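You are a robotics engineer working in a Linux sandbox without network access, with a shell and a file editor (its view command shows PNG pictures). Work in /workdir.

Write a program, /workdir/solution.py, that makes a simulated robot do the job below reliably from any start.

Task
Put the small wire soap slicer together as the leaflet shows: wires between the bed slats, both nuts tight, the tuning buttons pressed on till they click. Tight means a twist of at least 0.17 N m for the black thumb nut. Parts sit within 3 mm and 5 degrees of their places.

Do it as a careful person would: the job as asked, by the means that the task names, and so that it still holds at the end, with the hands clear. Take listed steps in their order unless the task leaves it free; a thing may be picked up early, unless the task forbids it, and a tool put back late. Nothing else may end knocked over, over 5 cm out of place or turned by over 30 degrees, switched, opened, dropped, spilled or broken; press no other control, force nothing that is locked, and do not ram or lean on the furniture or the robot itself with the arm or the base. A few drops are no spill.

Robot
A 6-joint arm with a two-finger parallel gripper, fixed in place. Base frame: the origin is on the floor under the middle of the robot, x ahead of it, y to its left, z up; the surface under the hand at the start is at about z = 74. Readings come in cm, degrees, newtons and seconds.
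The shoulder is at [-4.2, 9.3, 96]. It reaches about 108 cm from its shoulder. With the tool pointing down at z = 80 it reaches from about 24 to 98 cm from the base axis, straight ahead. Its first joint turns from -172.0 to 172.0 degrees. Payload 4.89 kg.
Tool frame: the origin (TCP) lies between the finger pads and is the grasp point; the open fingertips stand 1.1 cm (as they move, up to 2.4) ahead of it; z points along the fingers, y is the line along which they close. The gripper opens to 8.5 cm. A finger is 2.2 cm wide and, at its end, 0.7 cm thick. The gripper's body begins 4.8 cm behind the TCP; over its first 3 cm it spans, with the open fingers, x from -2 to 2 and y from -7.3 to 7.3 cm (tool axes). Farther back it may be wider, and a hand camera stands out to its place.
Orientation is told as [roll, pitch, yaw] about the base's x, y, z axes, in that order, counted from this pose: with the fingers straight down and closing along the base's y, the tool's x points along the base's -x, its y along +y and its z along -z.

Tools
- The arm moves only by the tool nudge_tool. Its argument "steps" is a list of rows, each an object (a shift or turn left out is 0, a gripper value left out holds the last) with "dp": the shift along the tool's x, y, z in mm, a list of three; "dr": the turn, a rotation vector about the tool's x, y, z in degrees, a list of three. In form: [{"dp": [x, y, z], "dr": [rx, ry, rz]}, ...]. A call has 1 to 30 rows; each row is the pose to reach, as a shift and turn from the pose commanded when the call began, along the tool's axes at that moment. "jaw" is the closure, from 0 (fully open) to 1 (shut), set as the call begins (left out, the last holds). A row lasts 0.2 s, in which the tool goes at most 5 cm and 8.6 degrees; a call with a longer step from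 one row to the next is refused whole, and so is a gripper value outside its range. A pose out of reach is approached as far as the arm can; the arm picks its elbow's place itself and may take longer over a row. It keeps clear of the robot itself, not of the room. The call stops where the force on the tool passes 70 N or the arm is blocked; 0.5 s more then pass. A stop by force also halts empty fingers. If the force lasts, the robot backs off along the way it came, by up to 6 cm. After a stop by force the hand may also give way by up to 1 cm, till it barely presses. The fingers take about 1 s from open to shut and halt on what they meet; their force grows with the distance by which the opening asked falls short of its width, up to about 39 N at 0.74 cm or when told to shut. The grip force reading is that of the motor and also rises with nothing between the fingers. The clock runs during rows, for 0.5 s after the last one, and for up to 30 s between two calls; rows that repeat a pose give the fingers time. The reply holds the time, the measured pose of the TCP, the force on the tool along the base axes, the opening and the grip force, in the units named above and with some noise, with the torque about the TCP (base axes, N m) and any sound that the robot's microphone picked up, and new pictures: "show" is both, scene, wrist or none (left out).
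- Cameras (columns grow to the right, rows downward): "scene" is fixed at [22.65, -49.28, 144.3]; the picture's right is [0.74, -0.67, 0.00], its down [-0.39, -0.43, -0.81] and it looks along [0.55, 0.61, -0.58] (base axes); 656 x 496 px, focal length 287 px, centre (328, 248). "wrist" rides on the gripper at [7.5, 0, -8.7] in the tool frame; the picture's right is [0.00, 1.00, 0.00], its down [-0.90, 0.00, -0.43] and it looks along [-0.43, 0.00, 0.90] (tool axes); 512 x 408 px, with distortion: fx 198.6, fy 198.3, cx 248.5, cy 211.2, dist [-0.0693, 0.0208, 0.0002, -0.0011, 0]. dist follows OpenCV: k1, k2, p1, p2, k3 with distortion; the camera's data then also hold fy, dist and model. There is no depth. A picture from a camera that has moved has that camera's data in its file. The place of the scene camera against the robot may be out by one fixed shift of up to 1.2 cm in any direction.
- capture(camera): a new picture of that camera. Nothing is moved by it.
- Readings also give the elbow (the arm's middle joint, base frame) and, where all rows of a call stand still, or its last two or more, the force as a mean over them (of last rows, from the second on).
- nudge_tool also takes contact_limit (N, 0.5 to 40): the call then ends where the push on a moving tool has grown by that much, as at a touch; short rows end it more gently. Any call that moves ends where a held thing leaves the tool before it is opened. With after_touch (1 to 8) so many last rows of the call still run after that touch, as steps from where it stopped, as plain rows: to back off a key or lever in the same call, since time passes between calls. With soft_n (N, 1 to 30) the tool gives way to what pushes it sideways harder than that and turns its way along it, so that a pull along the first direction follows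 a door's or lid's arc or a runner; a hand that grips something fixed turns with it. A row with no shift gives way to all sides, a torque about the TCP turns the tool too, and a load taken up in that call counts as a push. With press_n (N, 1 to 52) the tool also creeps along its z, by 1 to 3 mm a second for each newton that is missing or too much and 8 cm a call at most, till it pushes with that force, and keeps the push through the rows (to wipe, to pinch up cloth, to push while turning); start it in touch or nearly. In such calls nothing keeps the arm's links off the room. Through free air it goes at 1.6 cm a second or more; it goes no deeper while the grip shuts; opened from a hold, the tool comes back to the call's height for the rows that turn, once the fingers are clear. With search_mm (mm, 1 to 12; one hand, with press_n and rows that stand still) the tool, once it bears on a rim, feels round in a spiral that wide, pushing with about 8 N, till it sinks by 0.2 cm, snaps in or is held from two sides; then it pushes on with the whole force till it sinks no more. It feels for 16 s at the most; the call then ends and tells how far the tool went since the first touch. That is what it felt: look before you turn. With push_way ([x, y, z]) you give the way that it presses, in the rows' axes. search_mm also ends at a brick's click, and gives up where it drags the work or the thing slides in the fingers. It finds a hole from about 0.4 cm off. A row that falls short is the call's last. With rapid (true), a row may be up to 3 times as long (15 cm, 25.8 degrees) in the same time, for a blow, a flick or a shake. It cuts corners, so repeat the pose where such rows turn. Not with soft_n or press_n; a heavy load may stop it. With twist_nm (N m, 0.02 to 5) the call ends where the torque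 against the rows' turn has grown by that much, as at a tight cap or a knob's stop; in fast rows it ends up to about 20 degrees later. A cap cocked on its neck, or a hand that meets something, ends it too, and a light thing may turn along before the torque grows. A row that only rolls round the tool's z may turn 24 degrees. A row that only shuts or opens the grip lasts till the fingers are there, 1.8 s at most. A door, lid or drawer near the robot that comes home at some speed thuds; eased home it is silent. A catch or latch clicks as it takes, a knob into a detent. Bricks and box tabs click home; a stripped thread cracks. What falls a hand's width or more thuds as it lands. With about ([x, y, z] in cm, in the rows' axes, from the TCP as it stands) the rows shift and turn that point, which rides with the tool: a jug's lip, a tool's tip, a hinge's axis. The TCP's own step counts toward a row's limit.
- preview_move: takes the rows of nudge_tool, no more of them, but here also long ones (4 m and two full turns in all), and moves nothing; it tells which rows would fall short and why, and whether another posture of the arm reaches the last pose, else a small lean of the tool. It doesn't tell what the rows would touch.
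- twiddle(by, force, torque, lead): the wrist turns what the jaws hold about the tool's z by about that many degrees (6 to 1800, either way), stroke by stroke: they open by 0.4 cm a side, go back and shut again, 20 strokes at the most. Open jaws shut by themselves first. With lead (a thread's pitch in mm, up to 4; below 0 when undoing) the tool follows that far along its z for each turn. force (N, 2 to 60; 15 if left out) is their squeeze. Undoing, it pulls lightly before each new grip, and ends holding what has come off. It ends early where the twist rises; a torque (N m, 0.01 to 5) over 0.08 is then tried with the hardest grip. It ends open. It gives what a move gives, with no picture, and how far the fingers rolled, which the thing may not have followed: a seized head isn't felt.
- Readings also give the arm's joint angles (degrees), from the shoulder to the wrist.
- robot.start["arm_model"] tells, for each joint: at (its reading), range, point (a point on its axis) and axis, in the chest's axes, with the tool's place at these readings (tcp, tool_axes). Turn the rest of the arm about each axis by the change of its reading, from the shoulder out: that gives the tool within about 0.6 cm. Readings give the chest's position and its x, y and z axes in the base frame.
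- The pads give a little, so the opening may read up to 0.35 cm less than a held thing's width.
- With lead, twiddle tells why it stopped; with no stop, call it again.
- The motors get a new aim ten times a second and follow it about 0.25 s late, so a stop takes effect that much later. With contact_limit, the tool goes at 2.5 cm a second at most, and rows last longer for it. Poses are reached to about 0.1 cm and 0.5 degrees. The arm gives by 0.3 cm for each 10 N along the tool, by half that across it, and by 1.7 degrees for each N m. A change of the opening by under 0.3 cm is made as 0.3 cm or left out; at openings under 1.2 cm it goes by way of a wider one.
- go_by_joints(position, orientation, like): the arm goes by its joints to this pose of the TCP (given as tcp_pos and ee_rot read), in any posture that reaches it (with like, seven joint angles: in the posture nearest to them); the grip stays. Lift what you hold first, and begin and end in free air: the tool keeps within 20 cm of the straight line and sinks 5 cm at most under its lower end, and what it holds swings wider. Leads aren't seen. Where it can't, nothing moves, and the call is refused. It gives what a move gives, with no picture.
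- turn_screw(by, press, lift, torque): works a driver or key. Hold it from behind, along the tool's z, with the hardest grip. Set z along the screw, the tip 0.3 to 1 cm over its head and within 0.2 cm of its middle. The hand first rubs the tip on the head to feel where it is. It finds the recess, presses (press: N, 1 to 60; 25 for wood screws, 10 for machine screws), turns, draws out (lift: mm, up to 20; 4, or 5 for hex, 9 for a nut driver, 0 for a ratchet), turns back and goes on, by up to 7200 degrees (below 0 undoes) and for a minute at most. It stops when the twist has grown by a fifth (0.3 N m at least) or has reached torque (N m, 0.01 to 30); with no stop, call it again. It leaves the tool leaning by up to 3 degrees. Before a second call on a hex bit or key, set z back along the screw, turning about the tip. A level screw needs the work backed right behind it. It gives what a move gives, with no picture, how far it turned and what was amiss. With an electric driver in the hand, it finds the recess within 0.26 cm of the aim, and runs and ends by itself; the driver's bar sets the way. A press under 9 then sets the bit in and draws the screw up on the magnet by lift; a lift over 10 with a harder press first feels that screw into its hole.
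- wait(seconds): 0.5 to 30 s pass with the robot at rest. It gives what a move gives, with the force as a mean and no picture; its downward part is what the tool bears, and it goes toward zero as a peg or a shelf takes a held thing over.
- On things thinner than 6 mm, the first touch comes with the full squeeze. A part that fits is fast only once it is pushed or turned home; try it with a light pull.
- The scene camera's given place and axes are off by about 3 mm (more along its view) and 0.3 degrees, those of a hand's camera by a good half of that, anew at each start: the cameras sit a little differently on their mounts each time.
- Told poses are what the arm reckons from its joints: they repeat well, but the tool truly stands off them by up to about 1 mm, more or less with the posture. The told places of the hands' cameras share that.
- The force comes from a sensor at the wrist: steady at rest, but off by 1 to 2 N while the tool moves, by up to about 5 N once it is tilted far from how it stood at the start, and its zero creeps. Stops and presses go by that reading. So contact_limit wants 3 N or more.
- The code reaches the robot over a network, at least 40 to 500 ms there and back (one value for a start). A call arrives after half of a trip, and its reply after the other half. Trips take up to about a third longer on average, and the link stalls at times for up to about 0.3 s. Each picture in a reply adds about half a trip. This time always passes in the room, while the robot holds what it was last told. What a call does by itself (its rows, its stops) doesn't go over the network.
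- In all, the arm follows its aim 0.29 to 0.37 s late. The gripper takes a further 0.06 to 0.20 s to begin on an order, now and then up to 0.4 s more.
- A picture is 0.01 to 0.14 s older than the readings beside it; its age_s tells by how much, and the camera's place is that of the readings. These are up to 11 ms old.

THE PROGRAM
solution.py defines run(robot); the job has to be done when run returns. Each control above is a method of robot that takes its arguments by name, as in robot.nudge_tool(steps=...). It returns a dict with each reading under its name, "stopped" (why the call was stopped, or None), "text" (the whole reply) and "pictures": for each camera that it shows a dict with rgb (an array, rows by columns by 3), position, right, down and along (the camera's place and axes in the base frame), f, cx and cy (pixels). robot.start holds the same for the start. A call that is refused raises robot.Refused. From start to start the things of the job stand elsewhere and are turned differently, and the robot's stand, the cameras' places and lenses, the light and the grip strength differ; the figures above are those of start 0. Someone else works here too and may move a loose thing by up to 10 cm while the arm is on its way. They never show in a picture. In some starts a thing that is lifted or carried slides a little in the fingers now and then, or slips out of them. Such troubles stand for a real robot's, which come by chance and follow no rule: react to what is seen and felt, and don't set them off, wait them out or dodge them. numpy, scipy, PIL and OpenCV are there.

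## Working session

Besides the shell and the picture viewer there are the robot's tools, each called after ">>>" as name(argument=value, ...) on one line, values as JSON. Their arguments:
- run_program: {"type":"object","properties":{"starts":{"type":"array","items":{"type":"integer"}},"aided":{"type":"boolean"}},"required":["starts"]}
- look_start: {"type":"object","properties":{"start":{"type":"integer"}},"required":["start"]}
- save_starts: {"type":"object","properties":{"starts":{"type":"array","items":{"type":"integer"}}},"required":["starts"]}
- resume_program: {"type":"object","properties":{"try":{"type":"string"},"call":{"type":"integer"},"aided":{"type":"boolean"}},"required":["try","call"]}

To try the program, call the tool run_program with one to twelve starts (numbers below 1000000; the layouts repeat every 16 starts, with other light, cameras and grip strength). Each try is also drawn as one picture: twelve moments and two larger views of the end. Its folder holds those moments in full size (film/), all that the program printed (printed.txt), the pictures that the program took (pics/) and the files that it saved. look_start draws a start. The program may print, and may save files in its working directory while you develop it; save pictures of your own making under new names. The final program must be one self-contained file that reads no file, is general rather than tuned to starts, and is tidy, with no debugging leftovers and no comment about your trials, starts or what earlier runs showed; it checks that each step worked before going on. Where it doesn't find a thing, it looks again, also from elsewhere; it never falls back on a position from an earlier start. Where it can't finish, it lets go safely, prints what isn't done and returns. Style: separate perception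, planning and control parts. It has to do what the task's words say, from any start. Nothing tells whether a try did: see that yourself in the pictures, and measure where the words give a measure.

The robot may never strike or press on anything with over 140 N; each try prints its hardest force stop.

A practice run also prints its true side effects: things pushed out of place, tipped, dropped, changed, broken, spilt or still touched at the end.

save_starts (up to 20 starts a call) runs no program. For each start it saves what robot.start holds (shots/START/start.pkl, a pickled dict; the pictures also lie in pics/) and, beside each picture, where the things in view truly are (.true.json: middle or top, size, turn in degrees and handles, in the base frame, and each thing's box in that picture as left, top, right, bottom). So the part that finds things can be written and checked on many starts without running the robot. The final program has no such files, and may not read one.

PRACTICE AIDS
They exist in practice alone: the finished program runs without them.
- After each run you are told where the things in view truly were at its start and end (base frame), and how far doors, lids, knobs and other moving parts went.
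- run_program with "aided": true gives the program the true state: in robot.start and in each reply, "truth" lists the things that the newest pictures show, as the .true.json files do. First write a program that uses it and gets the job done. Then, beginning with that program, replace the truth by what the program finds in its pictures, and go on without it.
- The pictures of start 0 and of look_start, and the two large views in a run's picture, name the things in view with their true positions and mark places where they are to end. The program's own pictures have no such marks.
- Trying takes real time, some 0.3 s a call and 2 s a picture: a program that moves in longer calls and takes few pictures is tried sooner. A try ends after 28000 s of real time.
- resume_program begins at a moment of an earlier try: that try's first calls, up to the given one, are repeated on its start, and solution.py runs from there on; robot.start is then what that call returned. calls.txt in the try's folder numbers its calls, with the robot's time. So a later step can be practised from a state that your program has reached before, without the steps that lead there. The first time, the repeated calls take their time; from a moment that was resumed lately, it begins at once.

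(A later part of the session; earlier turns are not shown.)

```bash
cd /workdir && cat src/30_scene.py; sed -n 1,60p runs/028_start94/log.txt | cut -c1-200
```

```text
# ======================================================================================
# Perception: what is where on the table
# ======================================================================================

NOMINAL_LEVEL = 74.0
LOOSE = (1.0, 1.0, 0.5, 8.0, 3.0, 10.0)         # play of a part that does not lie flat
FALLEN = (1.0, 1.0, 1.0, 12.0, 12.0, 12.0)      # and of one that may lie anyhow
IN_HAND = (0.3, 0.04, 0.12, 0.3, 2.0, 0.3)      # of a held part, along and about the tool's axes
SLID = (0.15, 0.04, 0.6, 0.3, 4.0, 0.3)         # and of one that has slid in the fingers
HALF_LENGTHS = {"slat": 5.55, "strap": 3.5}
FIXTURES = ("frame", "board", "leaflet")


@dataclass(eq=False)
class Thing:
    kind: str
    pose: np.ndarray
    seat: np.ndarray = None       # its pose on the frame, once it has been put there
    askew: bool = False           # it does not simply stand on the table or on a board
    hemmed_in: bool = False       # no free grip on it was found

    @property
    def position(self):
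        return self.pose[:3, 3]

    @property
    def centre(self):
        return apply(self.pose, middle(self.kind))

    @property
    def solids(self):
        return [solid.moved(self.pose) for solid in SHAPES[self.kind]]

    @property
    def points(self):
        return apply(self.pose, body(self.kind)[1])

    def distance(self, points, limit):
        """Least distance of the points from this thing, up to the limit."""
        solids, own = body(self.kind)
        local = apply(inverse(self.pose), points)
        near = ((local > own.min(axis=0) - limit) & (local < own.max(axis=0) + limit)).all(axis=1)
        return min(limit, solids.distance(local[near]).min()) if near.any() else limit


class Scene:
    """The table and the things on it, as last seen."""

    def __init__(self):
        self.level, self.things = NOMINAL_LEVEL, []
        self.last_seen = {}
        self.table_axes, self.table_limits = np.eye(3)[:2], np.array([[-1e3, -1e3], [1e3, 1e3]])

    # ---- what is known ----

    def all(self, kind):
        return [thing for thing in self.things if thing.kind == kind]

    def loose(self, kind):
        return [thing for thing in self.all(kind) if thing.seat is None]

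    @property
    def mounted(self):
        return [thing for thing in self.things if thing.seat is not None]

    @property
    def frame(self):
        return self.all("frame")[0]

    def missing(self):
        return [kind for kind, count in COUNTS.items() if len(self.all(kind)) < count]

    def forget(self, thing):
        self.things.remove(thing)
        self.last_seen[thing.kind] = thing.centre

    def move_frame(self, pose):
        self.frame.pose = pose
        for thing in self.mounted:
            thing.pose = pose @ thing.seat

    def solids(self, without=()):
        """What can hide a part from the camera."""
        return [solid for thing in self.things if thing not in without and thing.kind != "board"
                for solid in thing.solids]

    def clearance(self, points, without=(), limit=2.0):
        """Least distance of the points from the things, up to the limit."""
        return min([thing.distance(points, limit) for thing in self.things if thing not in without], default=limit)

    def inset(self, points, axis=0):
        """How far the points stay inside the table's two ends and its two long sides (or, by axis 1, each point)."""
        local = np.atleast_2d(points) @ self.table_axes.T
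        return np.minimum(local - self.table_limits[0], self.table_limits[1] - local).min(axis=axis)

    def headroom(self, points):
        """Least distance of the points from the table's top and from whatever stands beyond its ends."""
        return min(points[:, 2].min() - self.level, self.inset(points)[0] - 0.5)

    def board_depth(self, points):
        """For each point, how far inside a board's outline it is; negative beside the boards."""
        half = SHAPES["board"][0].half[:2]
        return np.max([(half - np.abs(apply(inverse(board.pose), points)[:, :2])).min(axis=1)
                       for board in self.all("board")] + [np.full(len(points), -99.0)], axis=0)

    def rest(self, kind, pose):
        """How a part at this spot stands on the table, on a board or across its edge, and the play of that."""
        flat = upright(*pose[:2, 3], self.level, bearing(pose[:3, 0]))
        if kind in FIXTURES:
            return flat, LEVEL
        ys = np.linspace(-1, 1, 29) * HALF_LENGTHS.get(kind, 0.5)
        depths = self.board_depth(apply(flat, ys[:, None] * Y))
        if depths[len(ys) // 2] > 0:
            return shift(z=BOARD_THICKNESS) @ flat, LEVEL if depths[len(ys) // 2] > 1.0 else LOOSE
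        if depths.max() < 0:
            return flat, LEVEL if depths.max() < -0.8 else LOOSE
        edge = min(ys[depths >= 0], key=abs)
        low = -np.sign(edge) * ys[-1]
        tilt = math.degrees(math.asin(np.clip(BOARD_THICKNESS / (edge - low), -0.3, 0.3)))
        return flat @ shift(y=low) @ turn(X, tilt) @ shift(y=-low), LOOSE

    def overlaps(self, thing):
        """Whether a thing would take up room that a known one holds."""
        boards = self.all("board")
        if thing.kind == "board":
            return any(gap(thing.pose, board.pose)[0] < 20 for board in boards)
        return self.clearance(thing.points, boards + [thing], 0.1) < -0.3

    def bears(self, thing):
        """Whether a thing could lie so: on something, and sunk into nothing."""
        points = thing.points
        return -0.35 < min(points[:, 2].min() - self.level, self.clearance(points, [thing], 1.0)) < 0.45

    @property
    def top(self):
        us, vs = self.table_limits.T + (0.7, -0.7)
        return box(us, vs, (-0.1, 0)).moved(upright(0, 0, self.level, bearing(self.table_axes[0])))

    def wood(self, view):
        """The colour of the bare table in a picture."""
        ticks = np.arange(-40, 41, 2.0)
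        points = np.array([(view.eye[0] + x, view.eye[1] + y, self.level) for x in ticks for y in ticks])
        points = points[(self.inset(points, axis=1) > 2) & (self.board_depth(points) < -1.5)]
        points = points[view.sees(points, Solids(self.solids()))]
        return np.median(view.read(view.smooth, view.project(points)), axis=0)

    # ---- finding things ----

    def trace_table(self, views):
        """The table's outline: the rectangle round what has the colour of the frame's surroundings."""
        xs, ys = (start + np.arange(-80, 80, 0.5) for start in self.frame.position[:2])
        hue = level_map(views, [np.log((view.smooth[..., 0] + 10) / (view.smooth[..., 2] + 10)) for view in views],
                        xs, ys, self.level)
        wood = np.nanpercentile(hue[np.hypot(*np.meshgrid(xs - xs.mean(), ys - ys.mean())) < 15], 70)
        labels, _ = ndimage.label(ndimage.binary_opening(np.abs(hue - wood) < 0.2, iterations=2))
        sizes = np.bincount(labels.ravel())
        top = (labels > 0) & (sizes[labels] > 0.1 * sizes[1:].max())
        cells = np.argwhere(top & ~ndimage.binary_erosion(top))
        rim = np.column_stack([xs[cells[:, 0]], ys[cells[:, 1]]])
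        headings = np.radians(bearing(self.frame.position) + np.arange(-60, 60, 0.25))
        depths = rim @ np.array([np.cos(headings), np.sin(headings)])
        on_front_edge = depths < np.percentile(depths, 1, axis=0) + 0.8
        front = rim[on_front_edge[:, on_front_edge.sum(axis=0).argmax()]]
        self.table_axes = turn(Z, bearing(np.linalg.svd(front - front.mean(axis=0))[2][0]))[:3, :2].T
        local = rim @ self.table_axes[:, :2].T
        self.table_limits = np.array([local.min(axis=0), local.max(axis=0)])

    def standing(self, views, kinds, centre, radius):
        """Things of these kinds, best first, that seem to stand on free ground around the centre."""
        others, found = self.solids(), []
        for kind in kinds:
            level = self.level + (0 if kind in FIXTURES else BOARD_THICKNESS)
            tries = 2 * (COUNTS[kind] - len(self.all(kind))) + (1 if kind in FIXTURES else 4)
            for pose, score in spot(views, kind, level, centre, radius):
                guess, play = self.rest(kind, pose)
                if tries and self.inset(pose[:3, 3]).min() > 0 and not self.overlaps(Thing(kind, guess)):
                    if any(len(visible_edges(view, Thing(kind, guess).solids, others).points) > 8 for view in views):
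                        tries -= 1
                        fit = fit_part(views, SHAPES[kind], guess, play, others, search=5)
                        if fit.merit > 0.5:
                            found.append((fit.merit + 0.5 * score, Thing(kind, fit.pose)))
        return [thing for _, thing in sorted(found, key=lambda item: -item[0])]

    def identify(self, views, kinds, centre, radius):
        """Add those missing things of these kinds that the pictures show standing around the centre."""
        for thing in self.standing(views, kinds, centre, radius):
            if thing.kind in self.missing() and not self.overlaps(thing):
                self.things.append(thing)

    def candidates(self, views, kind, centre, radius):
        """Things, best first, that may be a lost part lying anyhow around the centre."""
        traces, found = Traces(views, kind, self), []
        things = self.standing(views, [kind], centre, radius)[:2] + [
            Thing(kind, traces.poses(point)[0][1], askew=True)
            for point in traces.clusters(centre, radius)[:8 if kind in ROUND else 3]]
        covers = {thing: traces.cover(apply(thing.pose, core(kind))[None])[0] for thing in things}
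        for thing in sorted(things, key=covers.get, reverse=True):
            if (covers[thing] > 0.15 and traces.agreement(thing.pose) > 0.5
                    and all(math.dist(thing.centre, other.centre) > 2.5 for other in found)):
                found.append(thing)
        return found[:3]

    def fits(self, views, kind, guesses):
        """The things, each with its merit, that explain the pictures best when starting from these poses."""
        others, shape = self.solids(), SHAPES[kind]
        fits = [fit_part(views, shape, guess, FALLEN, others, 10, (2.5, 1.5), 0.45) for guess in guesses]
        for fit in sorted(fits, key=lambda fit: -fit.merit)[:4]:
            fit = fit_part(views, shape, fit.pose, FALLEN, others, 5)
            yield fit.merit, Thing(kind, fit.pose, askew=True)
            guess, play = self.rest(kind, fit.pose)
            if lean(fit.pose) < 25 and abs(guess[2, 3] - fit.pose[2, 3]) < 0.5:
                standing = fit_part(views, shape, guess, play, others, 5)
                yield standing.merit + 0.04, Thing(kind, standing.pose)

    def resolve(self, thing, views):
        """Settle from close pictures how a candidate lies. Returns False if it is no such part."""
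        kind, traces = thing.kind, Traces(views, thing.kind, self)
        poses = traces.poses(thing.centre)
        guesses = [pose for cover, pose in poses[:None if kind in ROUND else 8] if cover > 0.7 * poses[0][0]]
        guesses += [guess.pose for guess in [thing] + self.standing(views, [kind], thing.centre, 3)[:1]]
        options = [(merit, option) for merit, option in self.fits(views, kind, guesses)
                   if merit > 0.5 and self.bears(option) and traces.agreement(option.pose) > 0.65]
        if not options:
            return False
        best = max(options, key=lambda option: option[0])[1]
        thing.pose, thing.askew = best.pose, best.askew
        other_way = flipped(kind, thing.pose)
        if kind == "button":
            if socket_shows(views, other_way, traces.hiding) > socket_shows(views, thing.pose, traces.hiding):
                thing.pose, thing.askew = other_way, True
        elif kind == "strap" and lean(thing.pose) > 90:
            thing.pose = other_way
        return True

    # ---- measuring things ----

    def stance(self, thing):
        """The best guess at a loose thing's pose, and its play."""
        guess, play = self.rest(thing.kind, thing.pose)
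        return (thing.pose, LOOSE) if thing.askew or play is LOOSE else (guess, play)

    def refresh(self, thing, views):
        """Refine a loose thing's pose in close pictures, unless it is hidden. Returns False if it has gone."""
        guess, play = self.stance(thing)
        others = self.solids([thing])
        if sum(len(visible_edges(view, thing.solids, others).points) for view in views) < 16:
            return True
        fit = fit_part(views, SHAPES[thing.kind], guess, play, others)
        if fit.support > 0.42:
            thing.pose = fit.pose
        return fit.support > 0.42

    def fit_assembly(self, views, guess, play, search=8):
        """Fit the frame and all that is mounted on it as one body."""
        shape = SHAPES["frame"] + [solid.moved(thing.seat) for thing in self.mounted for solid in SHAPES[thing.kind]]
        return fit_part(views, shape, guess, play, self.solids([self.frame, *self.mounted]), search)

    def accept_frame(self, fit):
        sure = fit.support > 0.55 and fit.count > 60
        if sure:
            self.move_frame(fit.pose)
        return sure

    def measure_frame(self, views):
        """Refine the frame's pose, and with it all that is mounted. Returns False if it is not where it was."""
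        fit = self.fit_assembly(views, self.rest("frame", self.frame.pose)[0], (0.3, 0.3, 0.04, 0.05, 0.05, 1.5))
        return self.accept_frame(fit)

    def find_moved_frame(self, views):
        """Find the frame, with what is mounted on it, near where it was."""
        guesses = [pose for pose, _ in spot(views, "frame", self.level, self.frame.position, 14)[:5]]
        fits = [self.fit_assembly(views, guess, LEVEL, 10) for guess in guesses + [self.frame.pose]]
        return self.accept_frame(max(fits, key=lambda fit: fit.merit))

    def measure_held(self, thing, in_hand, view):
        """A held part's pose in the hand, also if it has slid down the pads; None if it is not found there."""
        axes, fits = np.abs(in_hand[:3, :3]), []
        for slide, play, search in ((0.0, IN_HAND, 8), (0.6, SLID, 14)):
            fits.append(fit_part([view], SHAPES[thing.kind], view.tool @ shift(z=slide) @ in_hand,
                                 np.concatenate([play[:3] @ axes, play[3:] @ axes]), self.solids([thing]), search))
        best = fits[1] if fits[1].merit > fits[0].merit + 0.12 else fits[0]
        return inverse(view.tool) @ best.pose if best.support > 0.45 else None

    def is_seated(self, thing, views):
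        """Whether the pictures show a mounted part at its seat."""
        fit = fit_part(views, SHAPES[thing.kind], thing.pose, (0.3, 0.3, 0.3, 2, 2, 2), self.solids([thing]))
        distance, angle = gap(thing.pose, fit.pose)
        return fit.support > 0.5 and distance < 0.35 and angle < 3.0


> survey
    #1 4s nudge17 {'jaw': 0.0} z30.02 F[ 0.  -0.2  0.8] Tz0.02 w8.52 g0 
    #2 5s nudge1 {'show': 'wrist'} z30.04 F[0.1 0.2 0.4] Tz0.01 w8.52 g0 
    #3 8s nudge9 {'jaw': 0.0} z29.99 F[-0.2  0.5  0. ] Tz0.00 w8.52 g0 
    #4 8s nudge1 {'show': 'wrist'} z30.01 F[-0.4  0.4 -0.1] Tz0.00 w8.52 g0 
    #5 11s nudge9 {'jaw': 0.0} z29.95 F[-0.2  0.5 -0.1] Tz0.01 w8.52 g0 
    #6 12s nudge1 {'show': 'wrist'} z29.96 F[-0.3  0.6  0. ] Tz0.02 w8.52 g0 
    #7 14s nudge9 {'jaw': 0.0} z29.96 F[-0.1  0.7  0.2] Tz0.00 w8.52 g0 
    #8 15s nudge1 {'show': 'wrist'} z29.96 F[0.  0.7 0.4] Tz-0.02 w8.52 g0 
    #9 19s nudge8 {'jaw': 0.0} z29.97 F[0.1 0.8 0. ] Tz0.01 w8.52 g0 
    #10 20s nudge1 {'show': 'wrist'} z29.96 F[0.2 0.8 0.2] Tz0.01 w8.52 g0 
    #11 30s nudge24 {'jaw': 0.0} z15.04 F[-0.3  0.4  0.4] Tz0.01 w8.52 g0 
    #12 31s nudge1 {'show': 'wrist'} z15.06 F[-0.1  0.3  0.6] Tz-0.01 w8.52 g0 
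    #13 36s nudge18 {'jaw': 0.0} z14.99 F[0.  0.2 0.1] Tz0.00 w8.52 g0 
    #14 36s nudge1 {'show': 'wrist'} z14.99 F[0.2 0.2 0.1] Tz-0.01 w8.52 g0 
    #15 41s nudge18 {'jaw': 0.0} z14.99 F[0.4 0.7 0.1] Tz-0.01 w8.52 g0 
    #16 42s nudge1 {'show': 'wrist'} z15.00 F[0.4 0.6 0.3] Tz-0.01 w8.52 g0 
  fit ['frame'] [6, 7, 8, 1, 2, 3, 4, 5] [-0.07  0.27 -0.06 -0.02 -0.05 -0.13] s0.89 n3660 [56.20 69.00 73.89|40.9 0.0]
  fit ['frame'] [3] [-0.05 -0.01 -0.   -0.   -0.01  0.  ] s0.87 n415 [56.17 68.96 73.89|40.9 0.0]
  fit ['frame'] [6] [ 0.01 -0.01 -0.02 -0.03 -0.   -0.  ] s0.87 n524 [56.21 68.99 73.87|40.9 0.0]
  fit ['frame'] [7] [ 0.01  0.   -0.03  0.01 -0.    0.01] s0.93 n516 [56.20 69.00 73.87|40.9 0.0]
  fit ['frame'] [8] [-0.    0.02 -0.03  0.01  0.03 -0.  ] s0.89 n567 [56.18 69.01 73.87|40.9 0.0]
mount [ 0.06 -0.25 -0.25 -0.11  0.1   0.12] missing []
    frame [56.20 69.00 73.89|40.9 0.0]
    board [77.25 47.33 73.89|135.0 0.1]
    leaflet [78.24 92.29 73.90|-34.1 0.0]
    board [34.94 88.45 73.90|149.9 0.0]
    slat [88.54 45.40 74.71|-45.1 0.0]
    slat [75.25 58.72 74.71|-45.1 0.0]
    slat [81.90 52.07 74.70|-45.0 0.0]
    slat [85.24 48.77 74.70|-44.9 0.0]
    slat [78.56 55.40 74.71|-45.1 0.0]
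    arm [36.78 91.68 74.74|149.8 0.0]
    button [22.53 83.45 74.70|0.0 0.0]
    nut [77.56 35.66 74.70|-0.0 0.0]
    button [31.33 80.40 74.70|0.0 0.0]
    button [27.28 80.69 74.69|0.0 0.0]
    button [38.81 75.39 74.69|0.0 0.0]
    strap [53.84 47.30 73.88|90.4 0.0]
    nut [63.55 47.71 74.69|0.0 0.0]
    strap [83.79 30.11 73.89|171.7 0.0]
table -44.69672264524858 [[-72.3, 54.5], [66.9, 137.3]]
> install slat [-5.72 -1.36 2.20|0.0 0.0]
> draw_frame_nearer
    #17 62s nudge23 {'jaw': 0.55} z7.37 F[0.1 0.2 0.1] Tz0.01 w3.80 g0 
    #18 63s nudge1 {'show': 'wrist'} z7.40 F[0.2 0.4 0.4] Tz0.02 w3.80 g0 
  fit ['frame'] [9] [-0.    0.   -0.01  0.01 -0.02 -0.03] s0.92 n465 [56.19 69.00 73.89|40.9 0.0]
    #19 64s nudge3  z4.84 F[-0.1  0.7  0.8] Tz0.00 w3.80 g0 
    #20 66s nudge5 {'contact_limit': 6} z2.91 F[-0.2  0.6  0.7] Tz0.00 w3.80 g0 
    #21 68s nudge3 {'jaw': 1.0} z2.91 F[-0.9  2.2  0.8] Tz0.01 w2.20 g37 
    #22 71s nudge13  z2.82 F[-2.   0.   0.5] Tz-0.66 w2.20 g37 
    #23 73s nudge3 {'jaw': 0.55} z2.88 F[ 0.   0.3 -0.3] Tz-0.01 w3.76 g0 
    #24 74s nudge5  z10.89 F[ 0.1  0.5 -0.3] Tz-0.01 w3.76 g0 
    #25 75s nudge1 {'show': 'wrist'} z10.89 F[ 0.3  0.1 -0.4] Tz0.00 w3.76 g0 
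  fit ['frame'] [10] [ 0.21 -0.12 -0.02  0.   -0.02 -1.71] s0.94 n521 [53.76 65.53 73.87|64.2 0.0]
> mount slat[75.25 58.72 74.71|-45.1 0.0] [-5.72 -1.36 2.20|0.0 0.0]
> pick slat[75.25 58.72 74.71|-45.1 0.0]
    #26 80s nudge19 {'jaw': 0.72} z9.18 F[0.5 0.4 0.5] Tz0.00 w2.37 g0 
    #27 81s nudge1 {'show': 'wrist'} z9.19 F[0.4 0.4 0.6] Tz0.02 w2.37 g0 
  fit ['slat'] [11] [-0.01 -0.03  0.01  0.01 -0.    0.08] s0.94 n195 [75.22 58.70 74.70|-45.0 0.0]
```

```bash
cd /workdir && cat src/25_detect.py src/65_mover.py
```

```text
# ======================================================================================
# Perception: spotting parts anywhere on the table
# ======================================================================================

def paint_cue(rgb):
    return np.clip(tealness(rgb) / 0.08, 0.0, 1.0)


def pale_cue(rgb):
    return np.log(np.minimum(rgb[..., 0], rgb[..., 2]) + 15.0) / 0.3


def dark_cue(rgb):
    return -np.log(rgb.max(axis=-1) + 10.0) / 0.22


@dataclass
class Pattern:
    """Probes of a part's look: the cue is higher at each one's first point than at its other two."""
    cue: callable
    probes: list
    yaws: range
    cell: float


def across(xs, ys, z, way):
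    """Probes over a narrow member, which is left on both sides by going this way."""
    return [[(x, y, z), np.add((x, y, z), way), np.subtract((x, y, z), way)] for x in xs for y in ys]


def versus(inside, outside):
    return [[inside, outside, outside]]


def around(inner, outer, z):
    """Probes over a round thing."""
    ways = [turn(Z, angle)[:3, 0] for angle in range(0, 360, 45)]
    return [[radius * way + z * Z for radius in (inner, outer, -outer)] for way in ways]


def build_patterns():
    frame = across((-RAIL_X, RAIL_X), (-7.5, -1, 0, 7, 10), BED_Z, 2 * X)
    frame += across((-7, -2, 2, 7), BAR_YS, BED_Z, 2 * Y)
    arm = across((-7, -6, 6, 7), (-ARM_BAR_Y, ARM_BAR_Y), 1.6, 1.8 * Y) + across((-6, -2, 2, 6), (0,), 12.2, 1.8 * Y)
    slat = across((0.5, -0.5), (-2, 0, 2, 4.8), PLATE, 2.3 * X) + across((0,), (-5.2,), SLAT_STOP_Z - 0.3, 2.0 * X)
    strap = across((0,), (-1.7, -0.6, 0.6, 1.7), PLATE, 1.25 * X)
    board, leaflet = [], []
    for side in SIDES:
        frame += versus((side * RAIL_X, -8, BED_Z), (side * RAIL_X, -9.8, PAD_Z))
        frame += versus((side * RAIL_X, 10, BLOCK_Z), (side * RAIL_X, 12.5, BED_Z))
        arm += versus((side * 10.1, -ARM_BAR_Y, 1.5), (side * 10.3, ARM_BAR_Y, 1.2))
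        arm += versus((side * PITCH / 2, ARM_BAR_Y, 1.6), (side * PITCH / 2, -ARM_BAR_Y, 2.4))
        arm += across((side * 8.4,), (-4, 4), 11.0, 1.6 * Y + 1.6 * side * X)
        slat += versus((side * 0.6, 4.8, PLATE), (side * 0.6, 6.4, PLATE))
        strap += versus((0, side * 1.7, PLATE), (0, side * 4.1, PLATE))
        strap += versus((0, side * 1.7, PLATE), (0, side * 2.6, PLATE))
        for along in (-10, -5, 0, 5, 10):
            board += versus((side * 11.2, along * 1.2, 0.4), (side * 13.0, along * 1.2, 0.4))
            board += versus((along, side * 13.2, 0.4), (along, side * 15.0, 0.4))
        for z in (2, 6, 10):
            y = (LEAFLET_FOOT + LEAFLET_RIDGE[1]) * z / LEAFLET_RIDGE[2] - LEAFLET_FOOT
            leaflet += versus((side * 20, y, z), (side * 22.5, y, z))
        for x in (2, 8, 14, 19):
            leaflet += versus((side * x, 0.8 - LEAFLET_FOOT, 2), (side * x, -1.2 - LEAFLET_FOOT, 0))
    return {"frame": Pattern(paint_cue, frame, range(0, 360, 5), 0.5),
            "arm": Pattern(paint_cue, arm, range(0, 360, 5), 0.5),
            "slat": Pattern(pale_cue, slat, range(0, 360, 6), 0.3),
            "strap": Pattern(pale_cue, strap, range(0, 180, 8), 0.25),
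            "nut": Pattern(dark_cue, around(1.0, 2.3, 0.6) + around(0.1, 0.7, KNOB_HEIGHT), range(1), 0.2),
            "button": Pattern(dark_cue, around(0.6, 1.7, 0.5), range(1), 0.2),
            "board": Pattern(lambda rgb: dark_cue(rgb) / 2, board, range(0, 180, 3), 0.5),
            "leaflet": Pattern(pale_cue, leaflet, range(0, 360, 3), 0.6)}


PATTERNS = build_patterns()


def level_map(views, cues, xs, ys, height):
    """The pictures' cue projected onto a level plane; NaN where no picture shows it."""
    points = np.stack([*np.meshgrid(xs, ys, indexing="ij"), np.full((len(xs), len(ys)), height)], axis=-1)
    total, weights = 0.0, 0.0
    for view, cue in zip(views, cues):
        pixels, rays = view.project(points), points - view.eye
        weight = view.read(view.clear, pixels) * (rays @ view.camera[:3, 2] > 1) / (rays ** 2).sum(axis=-1) ** 2
        total, weights = total + weight * view.read(cue, pixels), weights + weight
    return (total / np.where(weights > 0, weights, np.nan)).astype(np.float32)


def spot(views, kind, level, centre, radius):
    """Rough poses, best first and each with its score, of what looks like such a part lying on this level."""
    pattern = PATTERNS[kind]
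    probes, cell = np.array(pattern.probes, float), pattern.cell
    margin = math.ceil(np.linalg.norm(probes[..., :2], axis=-1).max() / cell) + 1
    size = 2 * math.ceil(radius / cell) + 1
    xs, ys = (start + cell * (np.arange(size + 2 * margin) - size // 2 - margin) for start in centre[:2])
    cues = [pattern.cue(view.smooth).astype(np.float32) for view in views]
    maps = {z: level_map(views, cues, xs, ys, level + z) for z in np.unique(probes[..., 2])}
    best, best_yaw = np.zeros((size, size), np.float32), np.zeros((size, size))
    for yaw in pattern.yaws:
        corners = np.rint(apply(turn(Z, yaw), probes)[..., :2] / cell).astype(int) + margin
        score = np.zeros_like(best)
        for probe, corner in zip(probes, corners):
            inside, first, second = (maps[z][i:i + size, j:j + size] for z, (i, j) in zip(probe[:, 2], corner))
            score += np.minimum(np.fmax(inside - np.fmax(first, second), 0.0), 1.0)
        score = cv2.GaussianBlur(score / len(probes), (0, 0), 0.8)
        best_yaw[score > best] = yaw
        best = np.maximum(best, score)
    peaks = np.argwhere((best == ndimage.maximum_filter(best, 2 * round(1.0 / cell) + 1)) & (best > 0.2))
    peaks = sorted(peaks, key=lambda peak: -best[tuple(peak)])
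    return [(upright(xs[i + margin], ys[j + margin], level, best_yaw[i, j]), float(best[i, j])) for i, j in peaks]


def socket_shows(views, pose, hiding):
    """Above zero if a button's lower end shows the dark socket, below zero if plain, zero if unseen."""
    ways = np.array([turn(Z, angle)[:3, 0] for angle in range(0, 360, 45)])
    centre, ring = apply(pose, np.vstack([0 * X, 0.15 * ways])), apply(pose, 0.6 * ways)
    evidence = 0.0
    for view in views:
        facing = unit(view.eye - pose[:3, 3]) @ -pose[:3, 2]
        if facing > 0.25 and view.sees(ring + 0.1 * Z, hiding).all():
            inner, outer = (view.read(view.smooth, view.project(points)).mean(axis=1) for points in (centre, ring))
            evidence += facing * (0.75 - inner.min() / np.median(outer))
    return evidence


# ======================================================================================
# Perception: parts that have gone astray, however they lie
# ======================================================================================

COLOURS = {"slat": ("light", "any"), "strap": ("light", "any"), "arm": ("teal",), "nut": ("dark",), "button": ("dark",)}


def ramp(values, low, high):
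    return np.clip((values - low) / (high - low), 0.0, 1.0)


def coloured_like(kind, rgb, on_board, span):
    """How much each pixel has a part's colour. The rgb is relative to the table's; span is wider than a knob."""
    red, green, blue = np.moveaxis(rgb, -1, 0)
    teal = ramp(green / red, 1.35, 1.5)
    grey = ramp(blue / red, 1.25, 1.45) * (1 - teal)
    if "teal" in COLOURS[kind]:
        return teal
    if "light" in COLOURS[kind]:
        return grey * ramp(red, 0.55, 0.7)
    beside = cv2.morphologyEx(red, cv2.MORPH_CLOSE, cv2.getStructuringElement(cv2.MORPH_ELLIPSE, (span, span)))
    board = on_board & (grey > 0.5) & (red < 0.65)
    if board.any():
        beside[on_board] = np.minimum(beside[on_board], 1.04 * np.median(red[board]))
    return grey * ramp(red / beside, 0.9, 0.76) * ramp(red, 0.62, 0.5)


@lru_cache
def core(kind):
    """Points a little below the surfaces that have a part's colour."""
    points = skin([Solid(solid.pose, np.maximum(solid.half - 0.25, 0.05), solid.cylinder) for solid in SHAPES[kind]
                   if solid.shade in COLOURS[kind] and solid.trim != "hole"], 0.5)
    return np.random.default_rng(0).permutation(points)[:80]


class Traces:
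    """Where the pictures show a part's colour that no known thing explains.

    The images are +1 there, -1 on bare ground, and 0 wherever the part could be hidden.
    """
    CELL = 0.4

    def __init__(self, views, kind, scene):
        self.views, self.kind, self.level, self.hiding = views, kind, scene.level, Solids(scene.solids())
        shades, boards = COLOURS[kind], [solid for board in scene.all("board") for solid in board.solids]
        alike = [solid for thing in scene.things if thing.kind != "board" for solid in thing.solids
                 if thing.kind == "leaflet" or solid.shade in shades or (solid.trim == "hole" and "dark" in shades)]
        self.colours, self.telling, self.images = [], [], []
        for view in views:
            on_board = view.clear > view.uncovered(boards, 0)
            colour = coloured_like(kind, (view.smooth + 2.0) / scene.wood(view), on_board,
                                   2 * round(2.2 * self.scale(view)) + 1)
            telling = view.clear * (1 - view.uncovered([scene.top], 0)) * view.uncovered(alike, 2)
            self.colours.append(colour)
            self.telling.append(telling)
            self.images.append(telling * (colour - (1 - colour) * view.uncovered(scene.solids(), 0)))

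    def scale(self, view):
        """Pixels for each cm of the table under the camera."""
        return view.focal[0] / (view.eye[2] - self.level)

    def agreement(self, pose):
        """The share of a part at this pose that has its colour, as far as the pictures tell."""
        points, coloured, told = apply(pose, core(self.kind)), 0.0, 0.0
        for view, colour, telling in zip(self.views, self.colours, self.telling):
            pixels = view.project(points)
            weights = view.read(telling, pixels) * view.sees(points, self.hiding)
            coloured, told = coloured + weights @ view.read(colour, pixels), told + weights.sum()
        return coloured / max(told, 0.8 * len(points))

    def blurred(self, blur):
        """The images, blurred by so many cm."""
        return [cv2.GaussianBlur(image, (0, 0), 0.5 + blur * self.scale(view))
                for view, image in zip(self.views, self.images)]

    def cover(self, points, images=None):
        """The mean of the images under sets of points, over the pictures that hold them."""
        total, count = 0.0, 0.0
        for view, image in zip(self.views, images or self.images):
            pixels = view.project(points)
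            total, count = total + view.read(image, pixels), count + view.read(view.clear, pixels)
        return total.mean(axis=-1) / np.maximum(count.mean(axis=-1), 2.0)

    def clusters(self, centre, radius):
        """Points around the centre, best first, at which the pictures agree on traces."""
        xs, ys = (start + np.arange(-radius, radius, self.CELL) for start in centre[:2])
        zs = self.level + np.arange(0.7, 7.8, 0.7)
        grid = np.stack(np.meshgrid(xs, ys, zs, indexing="ij"), axis=-1)
        agreed = np.maximum(self.cover(grid[..., None, :]), 0.0) ** 2
        mass = ndimage.gaussian_filter(agreed, (0.3 * np.ptp(core(self.kind)) / self.CELL,) * 2 + (0.7,))
        peaks = (mass == ndimage.maximum_filter(mass, (5, 5, len(zs)))) & (mass > 0.1 * mass.max())
        return grid[peaks][np.argsort(-mass[peaks])]

    def poses(self, point):
        """The poses near a point in which the part covers the traces, best first and each with its cover."""
        kind, random = self.kind, np.random.default_rng(0)
        points = core(kind) - middle(kind)
        starts = np.array([lying(kind, stance, (*point[:2], self.level), yaw) @ shift(*middle(kind))
                           for stance in STANCES[kind]
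                           for yaw in range(0, 360, 45 if kind not in ROUND or abs(stance[2, 2]) < 0.99 else 360)])
        starts[:, 2, 3] = np.maximum(starts[:, 2, 3], point[2])
        wander = 0.4 + 0.12 * np.ptp(points)
        spread = np.array([wander, wander, 0.8, *np.multiply((7, 7, 18), kind not in ROUND)])
        best = np.zeros((len(starts), 1, 6))
        for share in (1.0, 0.7, 0.5, 0.35, 0.2, 0.1, 0.05):
            moves = np.repeat(best, 120 // best.shape[1], axis=1)
            moves[:, 1:] += share * spread * random.standard_normal(moves[:, 1:].shape)
            turns = Rotation.from_rotvec(moves[..., 3:].reshape(-1, 3), degrees=True).as_matrix()
            axes = turns.reshape(*moves.shape[:2], 3, 3) @ starts[:, None, :3, :3]
            placed = points @ np.swapaxes(axes, -1, -2) + (starts[:, None, :3, 3] + moves[..., :3])[..., None, :]
            sunk = np.maximum(self.level + 0.2 - placed[..., 2].min(axis=-1), 0.0)
            covers = self.cover(placed, self.blurred(0.4 * share * wander)) - sunk
            best = np.take_along_axis(moves, np.argsort(-covers, axis=1)[:, :6, None], axis=1)
        found = [(cover, shift(*start[:3, 3] + move[:3]) @ turn(move[3:]) @ shift(*-start[:3, 3]) @ start
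                  @ shift(*-middle(kind))) for cover, move, start in zip(covers.max(axis=1), best[:, 0], starts)]
        return sorted(found, key=lambda item: -item[0])


# ======================================================================================
# Control: moving about, taking and setting down
# ======================================================================================

MOST_CAUTION = 4.0


class Mover:
    """Takes the hand, and what it holds, through the scene."""

    def __init__(self, hand, scene, planner):
        self.hand, self.scene, self.planner = hand, scene, planner
        self.held = self.grip = self.in_hand = None
        self.origins = {}      # for each kind, the hand's pose where it last took a standing part

    def travel(self, goal, opening=None):
        """Go to a pose by a free way; empty fingers take this opening."""
        hand, opening = self.hand, None if self.held else opening
        points = [hand_points(round(width, 1)) for width in (hand.opening, opening) if width is not None]
        if self.held:
            points.append(apply(self.in_hand, body(self.held.kind)[1]))
        stopped = hand.move(*self.planner.route(hand.aim, goal, np.vstack(points), self.held), opening=opening)
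        self.check_hold()
        if stopped:
            self.planner.caution += 1.5
            self.withdraw(3.0)
            raise (Impasse if self.planner.caution > MOST_CAUTION else Mishap)(f"the arm was stopped ({stopped})")

    def withdraw(self, distance):
        self.hand.move(self.planner.drawn_in(backed(self.hand.aim, distance)), speed=2.0)

    def lose(self, thing, why):
        self.scene.forget(thing)
        raise Mishap(f"the {thing.kind} {why}")

    def check_hold(self):
        if self.held:
            self.held.pose = self.hand.pose @ self.in_hand
            if self.hand.opening < self.grip.width - 0.35:
                thing, self.held = self.held, None
                self.lose(thing, "slipped from the fingers")

    def close_on(self, grip):
        """Go in along the fingers and shut them. Returns whether they hold; if not, they back out."""
        hand, start = self.hand, self.hand.aim
        hand.move(backed(grip.pose, 2.0), speed=2.0)
        stopped = hand.follow([backed(grip.pose, distance) for distance in np.linspace(1.6, 0, 5)], contact_limit=6)
        if gap(hand.pose, grip.pose)[0] < 0.45:
            if stopped:
                hand.jump(backed(hand.pose, 0.1))
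            hand.rest(3, opening=0.0)
            if -0.3 < hand.opening - grip.width < 0.65:
                return True
            hand.rest(3, opening=max(grip.opening, hand.opening + 0.6))
        hand.move(start, speed=2.0)
        return False

    def take(self, thing, grip):
        """Grip a part from just behind the grip, and lift it."""
        if not self.close_on(grip):
            self.lose(thing, "was not between the fingers")
        if not thing.askew:
            self.origins[thing.kind] = grip.pose
        self.held, self.grip, self.in_hand = thing, grip, inverse(self.hand.pose) @ thing.pose
        self.hand.move(self.planner.drawn_in(backed(self.hand.aim, 2.5)), speed=1.5)
        self.check_hold()

    def release(self):
        self.hand.rest(3, opening=self.grip.opening)
        self.held = None
        self.withdraw(3.5)

    def set_down(self):
        """Stand the held part on a free spot, or where it came from; how it then lies has to be seen anew."""
        self.check_hold()
        thing = self.held
        end = self.planner.resting_place(thing, self.in_hand, self.grip.opening)
        if end is None:
            end = self.origins.get(thing.kind, self.grip.pose)
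        self.travel(self.planner.leaned(raised(end, 2.5), 0))
        self.hand.touch_down(shift(*(end - self.hand.aim)[:3, 3]) @ self.hand.aim, 2.3, 4)
        self.check_hold()
        self.release()
        self.scene.forget(thing)

    def let_go(self):
        """Lower the held part onto whatever is below it, and release it."""
        drop = self.held.points[:, 2].min() - self.scene.level
        self.hand.touch_down(raised(self.hand.aim, -drop), drop, 4)
        self.release()


# ======================================================================================
# Control: looking for things
# ======================================================================================

SURVEY_BEARINGS, LAST_BEARING = (84, 65, 46, 27), 8      # the last one only once the table's end is known
SURVEY_RADII, SURVEY_HEIGHT = (68.0, 58.0, 76.0), 30.0
SEARCH_HEIGHT = 23.0


class Scout:
    """Takes the wrist camera to where it shows what the scene still lacks."""

    def __init__(self, mover):
        self.mover, self.hand, self.scene, self.planner = mover, mover.hand, mover.scene, mover.planner

    def look_from(self, poses):
        views = []
        for pose in poses:
            self.mover.travel(pose, FULL_OPENING)
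            views.append(self.hand.look())
        return views

    def look_around(self, point, height, swings=(-100, 0, 100)):
        return self.look_from(self.planner.lookout(point, height, swing) for swing in swings)

    def sweep(self, bearings, radius=SURVEY_RADII[0]):
        """Pictures along an arc over the table."""
        foot, offset = self.hand.kinematics.base * (1, 1, 0), (radius, 0, self.scene.level + SURVEY_HEIGHT)
        return self.look_from(self.planner.drawn_in(hand_pose(foot + apply(turn(Z, angle), offset), angle))
                              for angle in bearings)

    def survey(self):
        """Find the frame, calibrate the wrist camera on it, and find everything else."""
        scene = self.scene
        for radius in SURVEY_RADII:
            scene.things = []
            views = self.sweep(SURVEY_BEARINGS, radius)
            centre = views[2].tool[:3, 3]
            scene.identify(views, ["frame"], centre, 60)
            if not scene.all("frame"):
                continue
            scene.trace_table(views)
            views += self.sweep([LAST_BEARING], radius)
            scene.identify(views, ["leaflet", "arm"], centre, 60)
            close = self.look_around(scene.frame.position, 15, (-110, 0, 110))
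            others = scene.solids([scene.frame])
            fit = fit_part(close + views, SHAPES["frame"], scene.frame.pose, (2, 2, 1, 0.05, 0.05, 5), others,
                           reaches=(6, 4, 2.5, 1.5, 1.5), calibrate=True)
            if all(fit_part([view], SHAPES["frame"], fit.pose, (0.05,) * 6, others, search=0).support > 0.55
                   for view in (views[2], *close)):
                break
        else:
            raise Mishap("the frame was not found")
        self.hand.mount, scene.level = close[0].mount, fit.pose[2, 3]
        scene.things = [Thing("frame", fit.pose)]
        scene.trace_table(views)
        for kinds in (["leaflet", "board"], ["arm", "slat"], ["strap", "nut", "button"]):
            scene.identify(views, kinds, centre, 60)
        for kind in ("arm", "slat", "strap", "nut", "button"):
            while kind in scene.missing() and self.search(kind):
                pass

    def examine(self, thing):
        """Close pictures of a part from three sides."""
        return self.look_from(self.planner.viewpoints(thing))

    def pick_out(self, views, kind, centre, radius):
        """Look closely at what may be a missing part in these pictures. Returns the part, or None."""
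        scene = self.scene
        for thing in scene.candidates(views, kind, centre, radius):
            scene.things.append(thing)
            try:
                close = self.examine(thing)
            finally:
                scene.things.remove(thing)
            if scene.resolve(thing, close):
                scene.things.append(thing)
                return thing
        return None

    def search(self, kind):
        """Find a missing part, however it lies: round where it was last seen, then all over the table."""
        scene = self.scene
        places = [scene.last_seen[kind]] if kind in scene.last_seen else []
        for place in places + [scene.frame.position] + [board.position for board in scene.all("board")]:
            views = self.look_around(place, SEARCH_HEIGHT)
            if math.dist(place[:2], scene.frame.position[:2]) < 25 and not scene.measure_frame(views):
                scene.find_moved_frame(views)
            thing = self.pick_out(views, kind, place, 30)
            if thing:
                return thing
        for radius in SURVEY_RADII[1:]:
            thing = self.pick_out(self.sweep([*SURVEY_BEARINGS, LAST_BEARING], radius), kind, scene.frame.position, 60)
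            if thing:
                return thing
        return None

    def find_frame_again(self):
        if not self.scene.find_moved_frame(self.look_around(self.scene.frame.position, SEARCH_HEIGHT, (-60, 0, 60))):
            raise Mishap("the frame was lost from sight")
```

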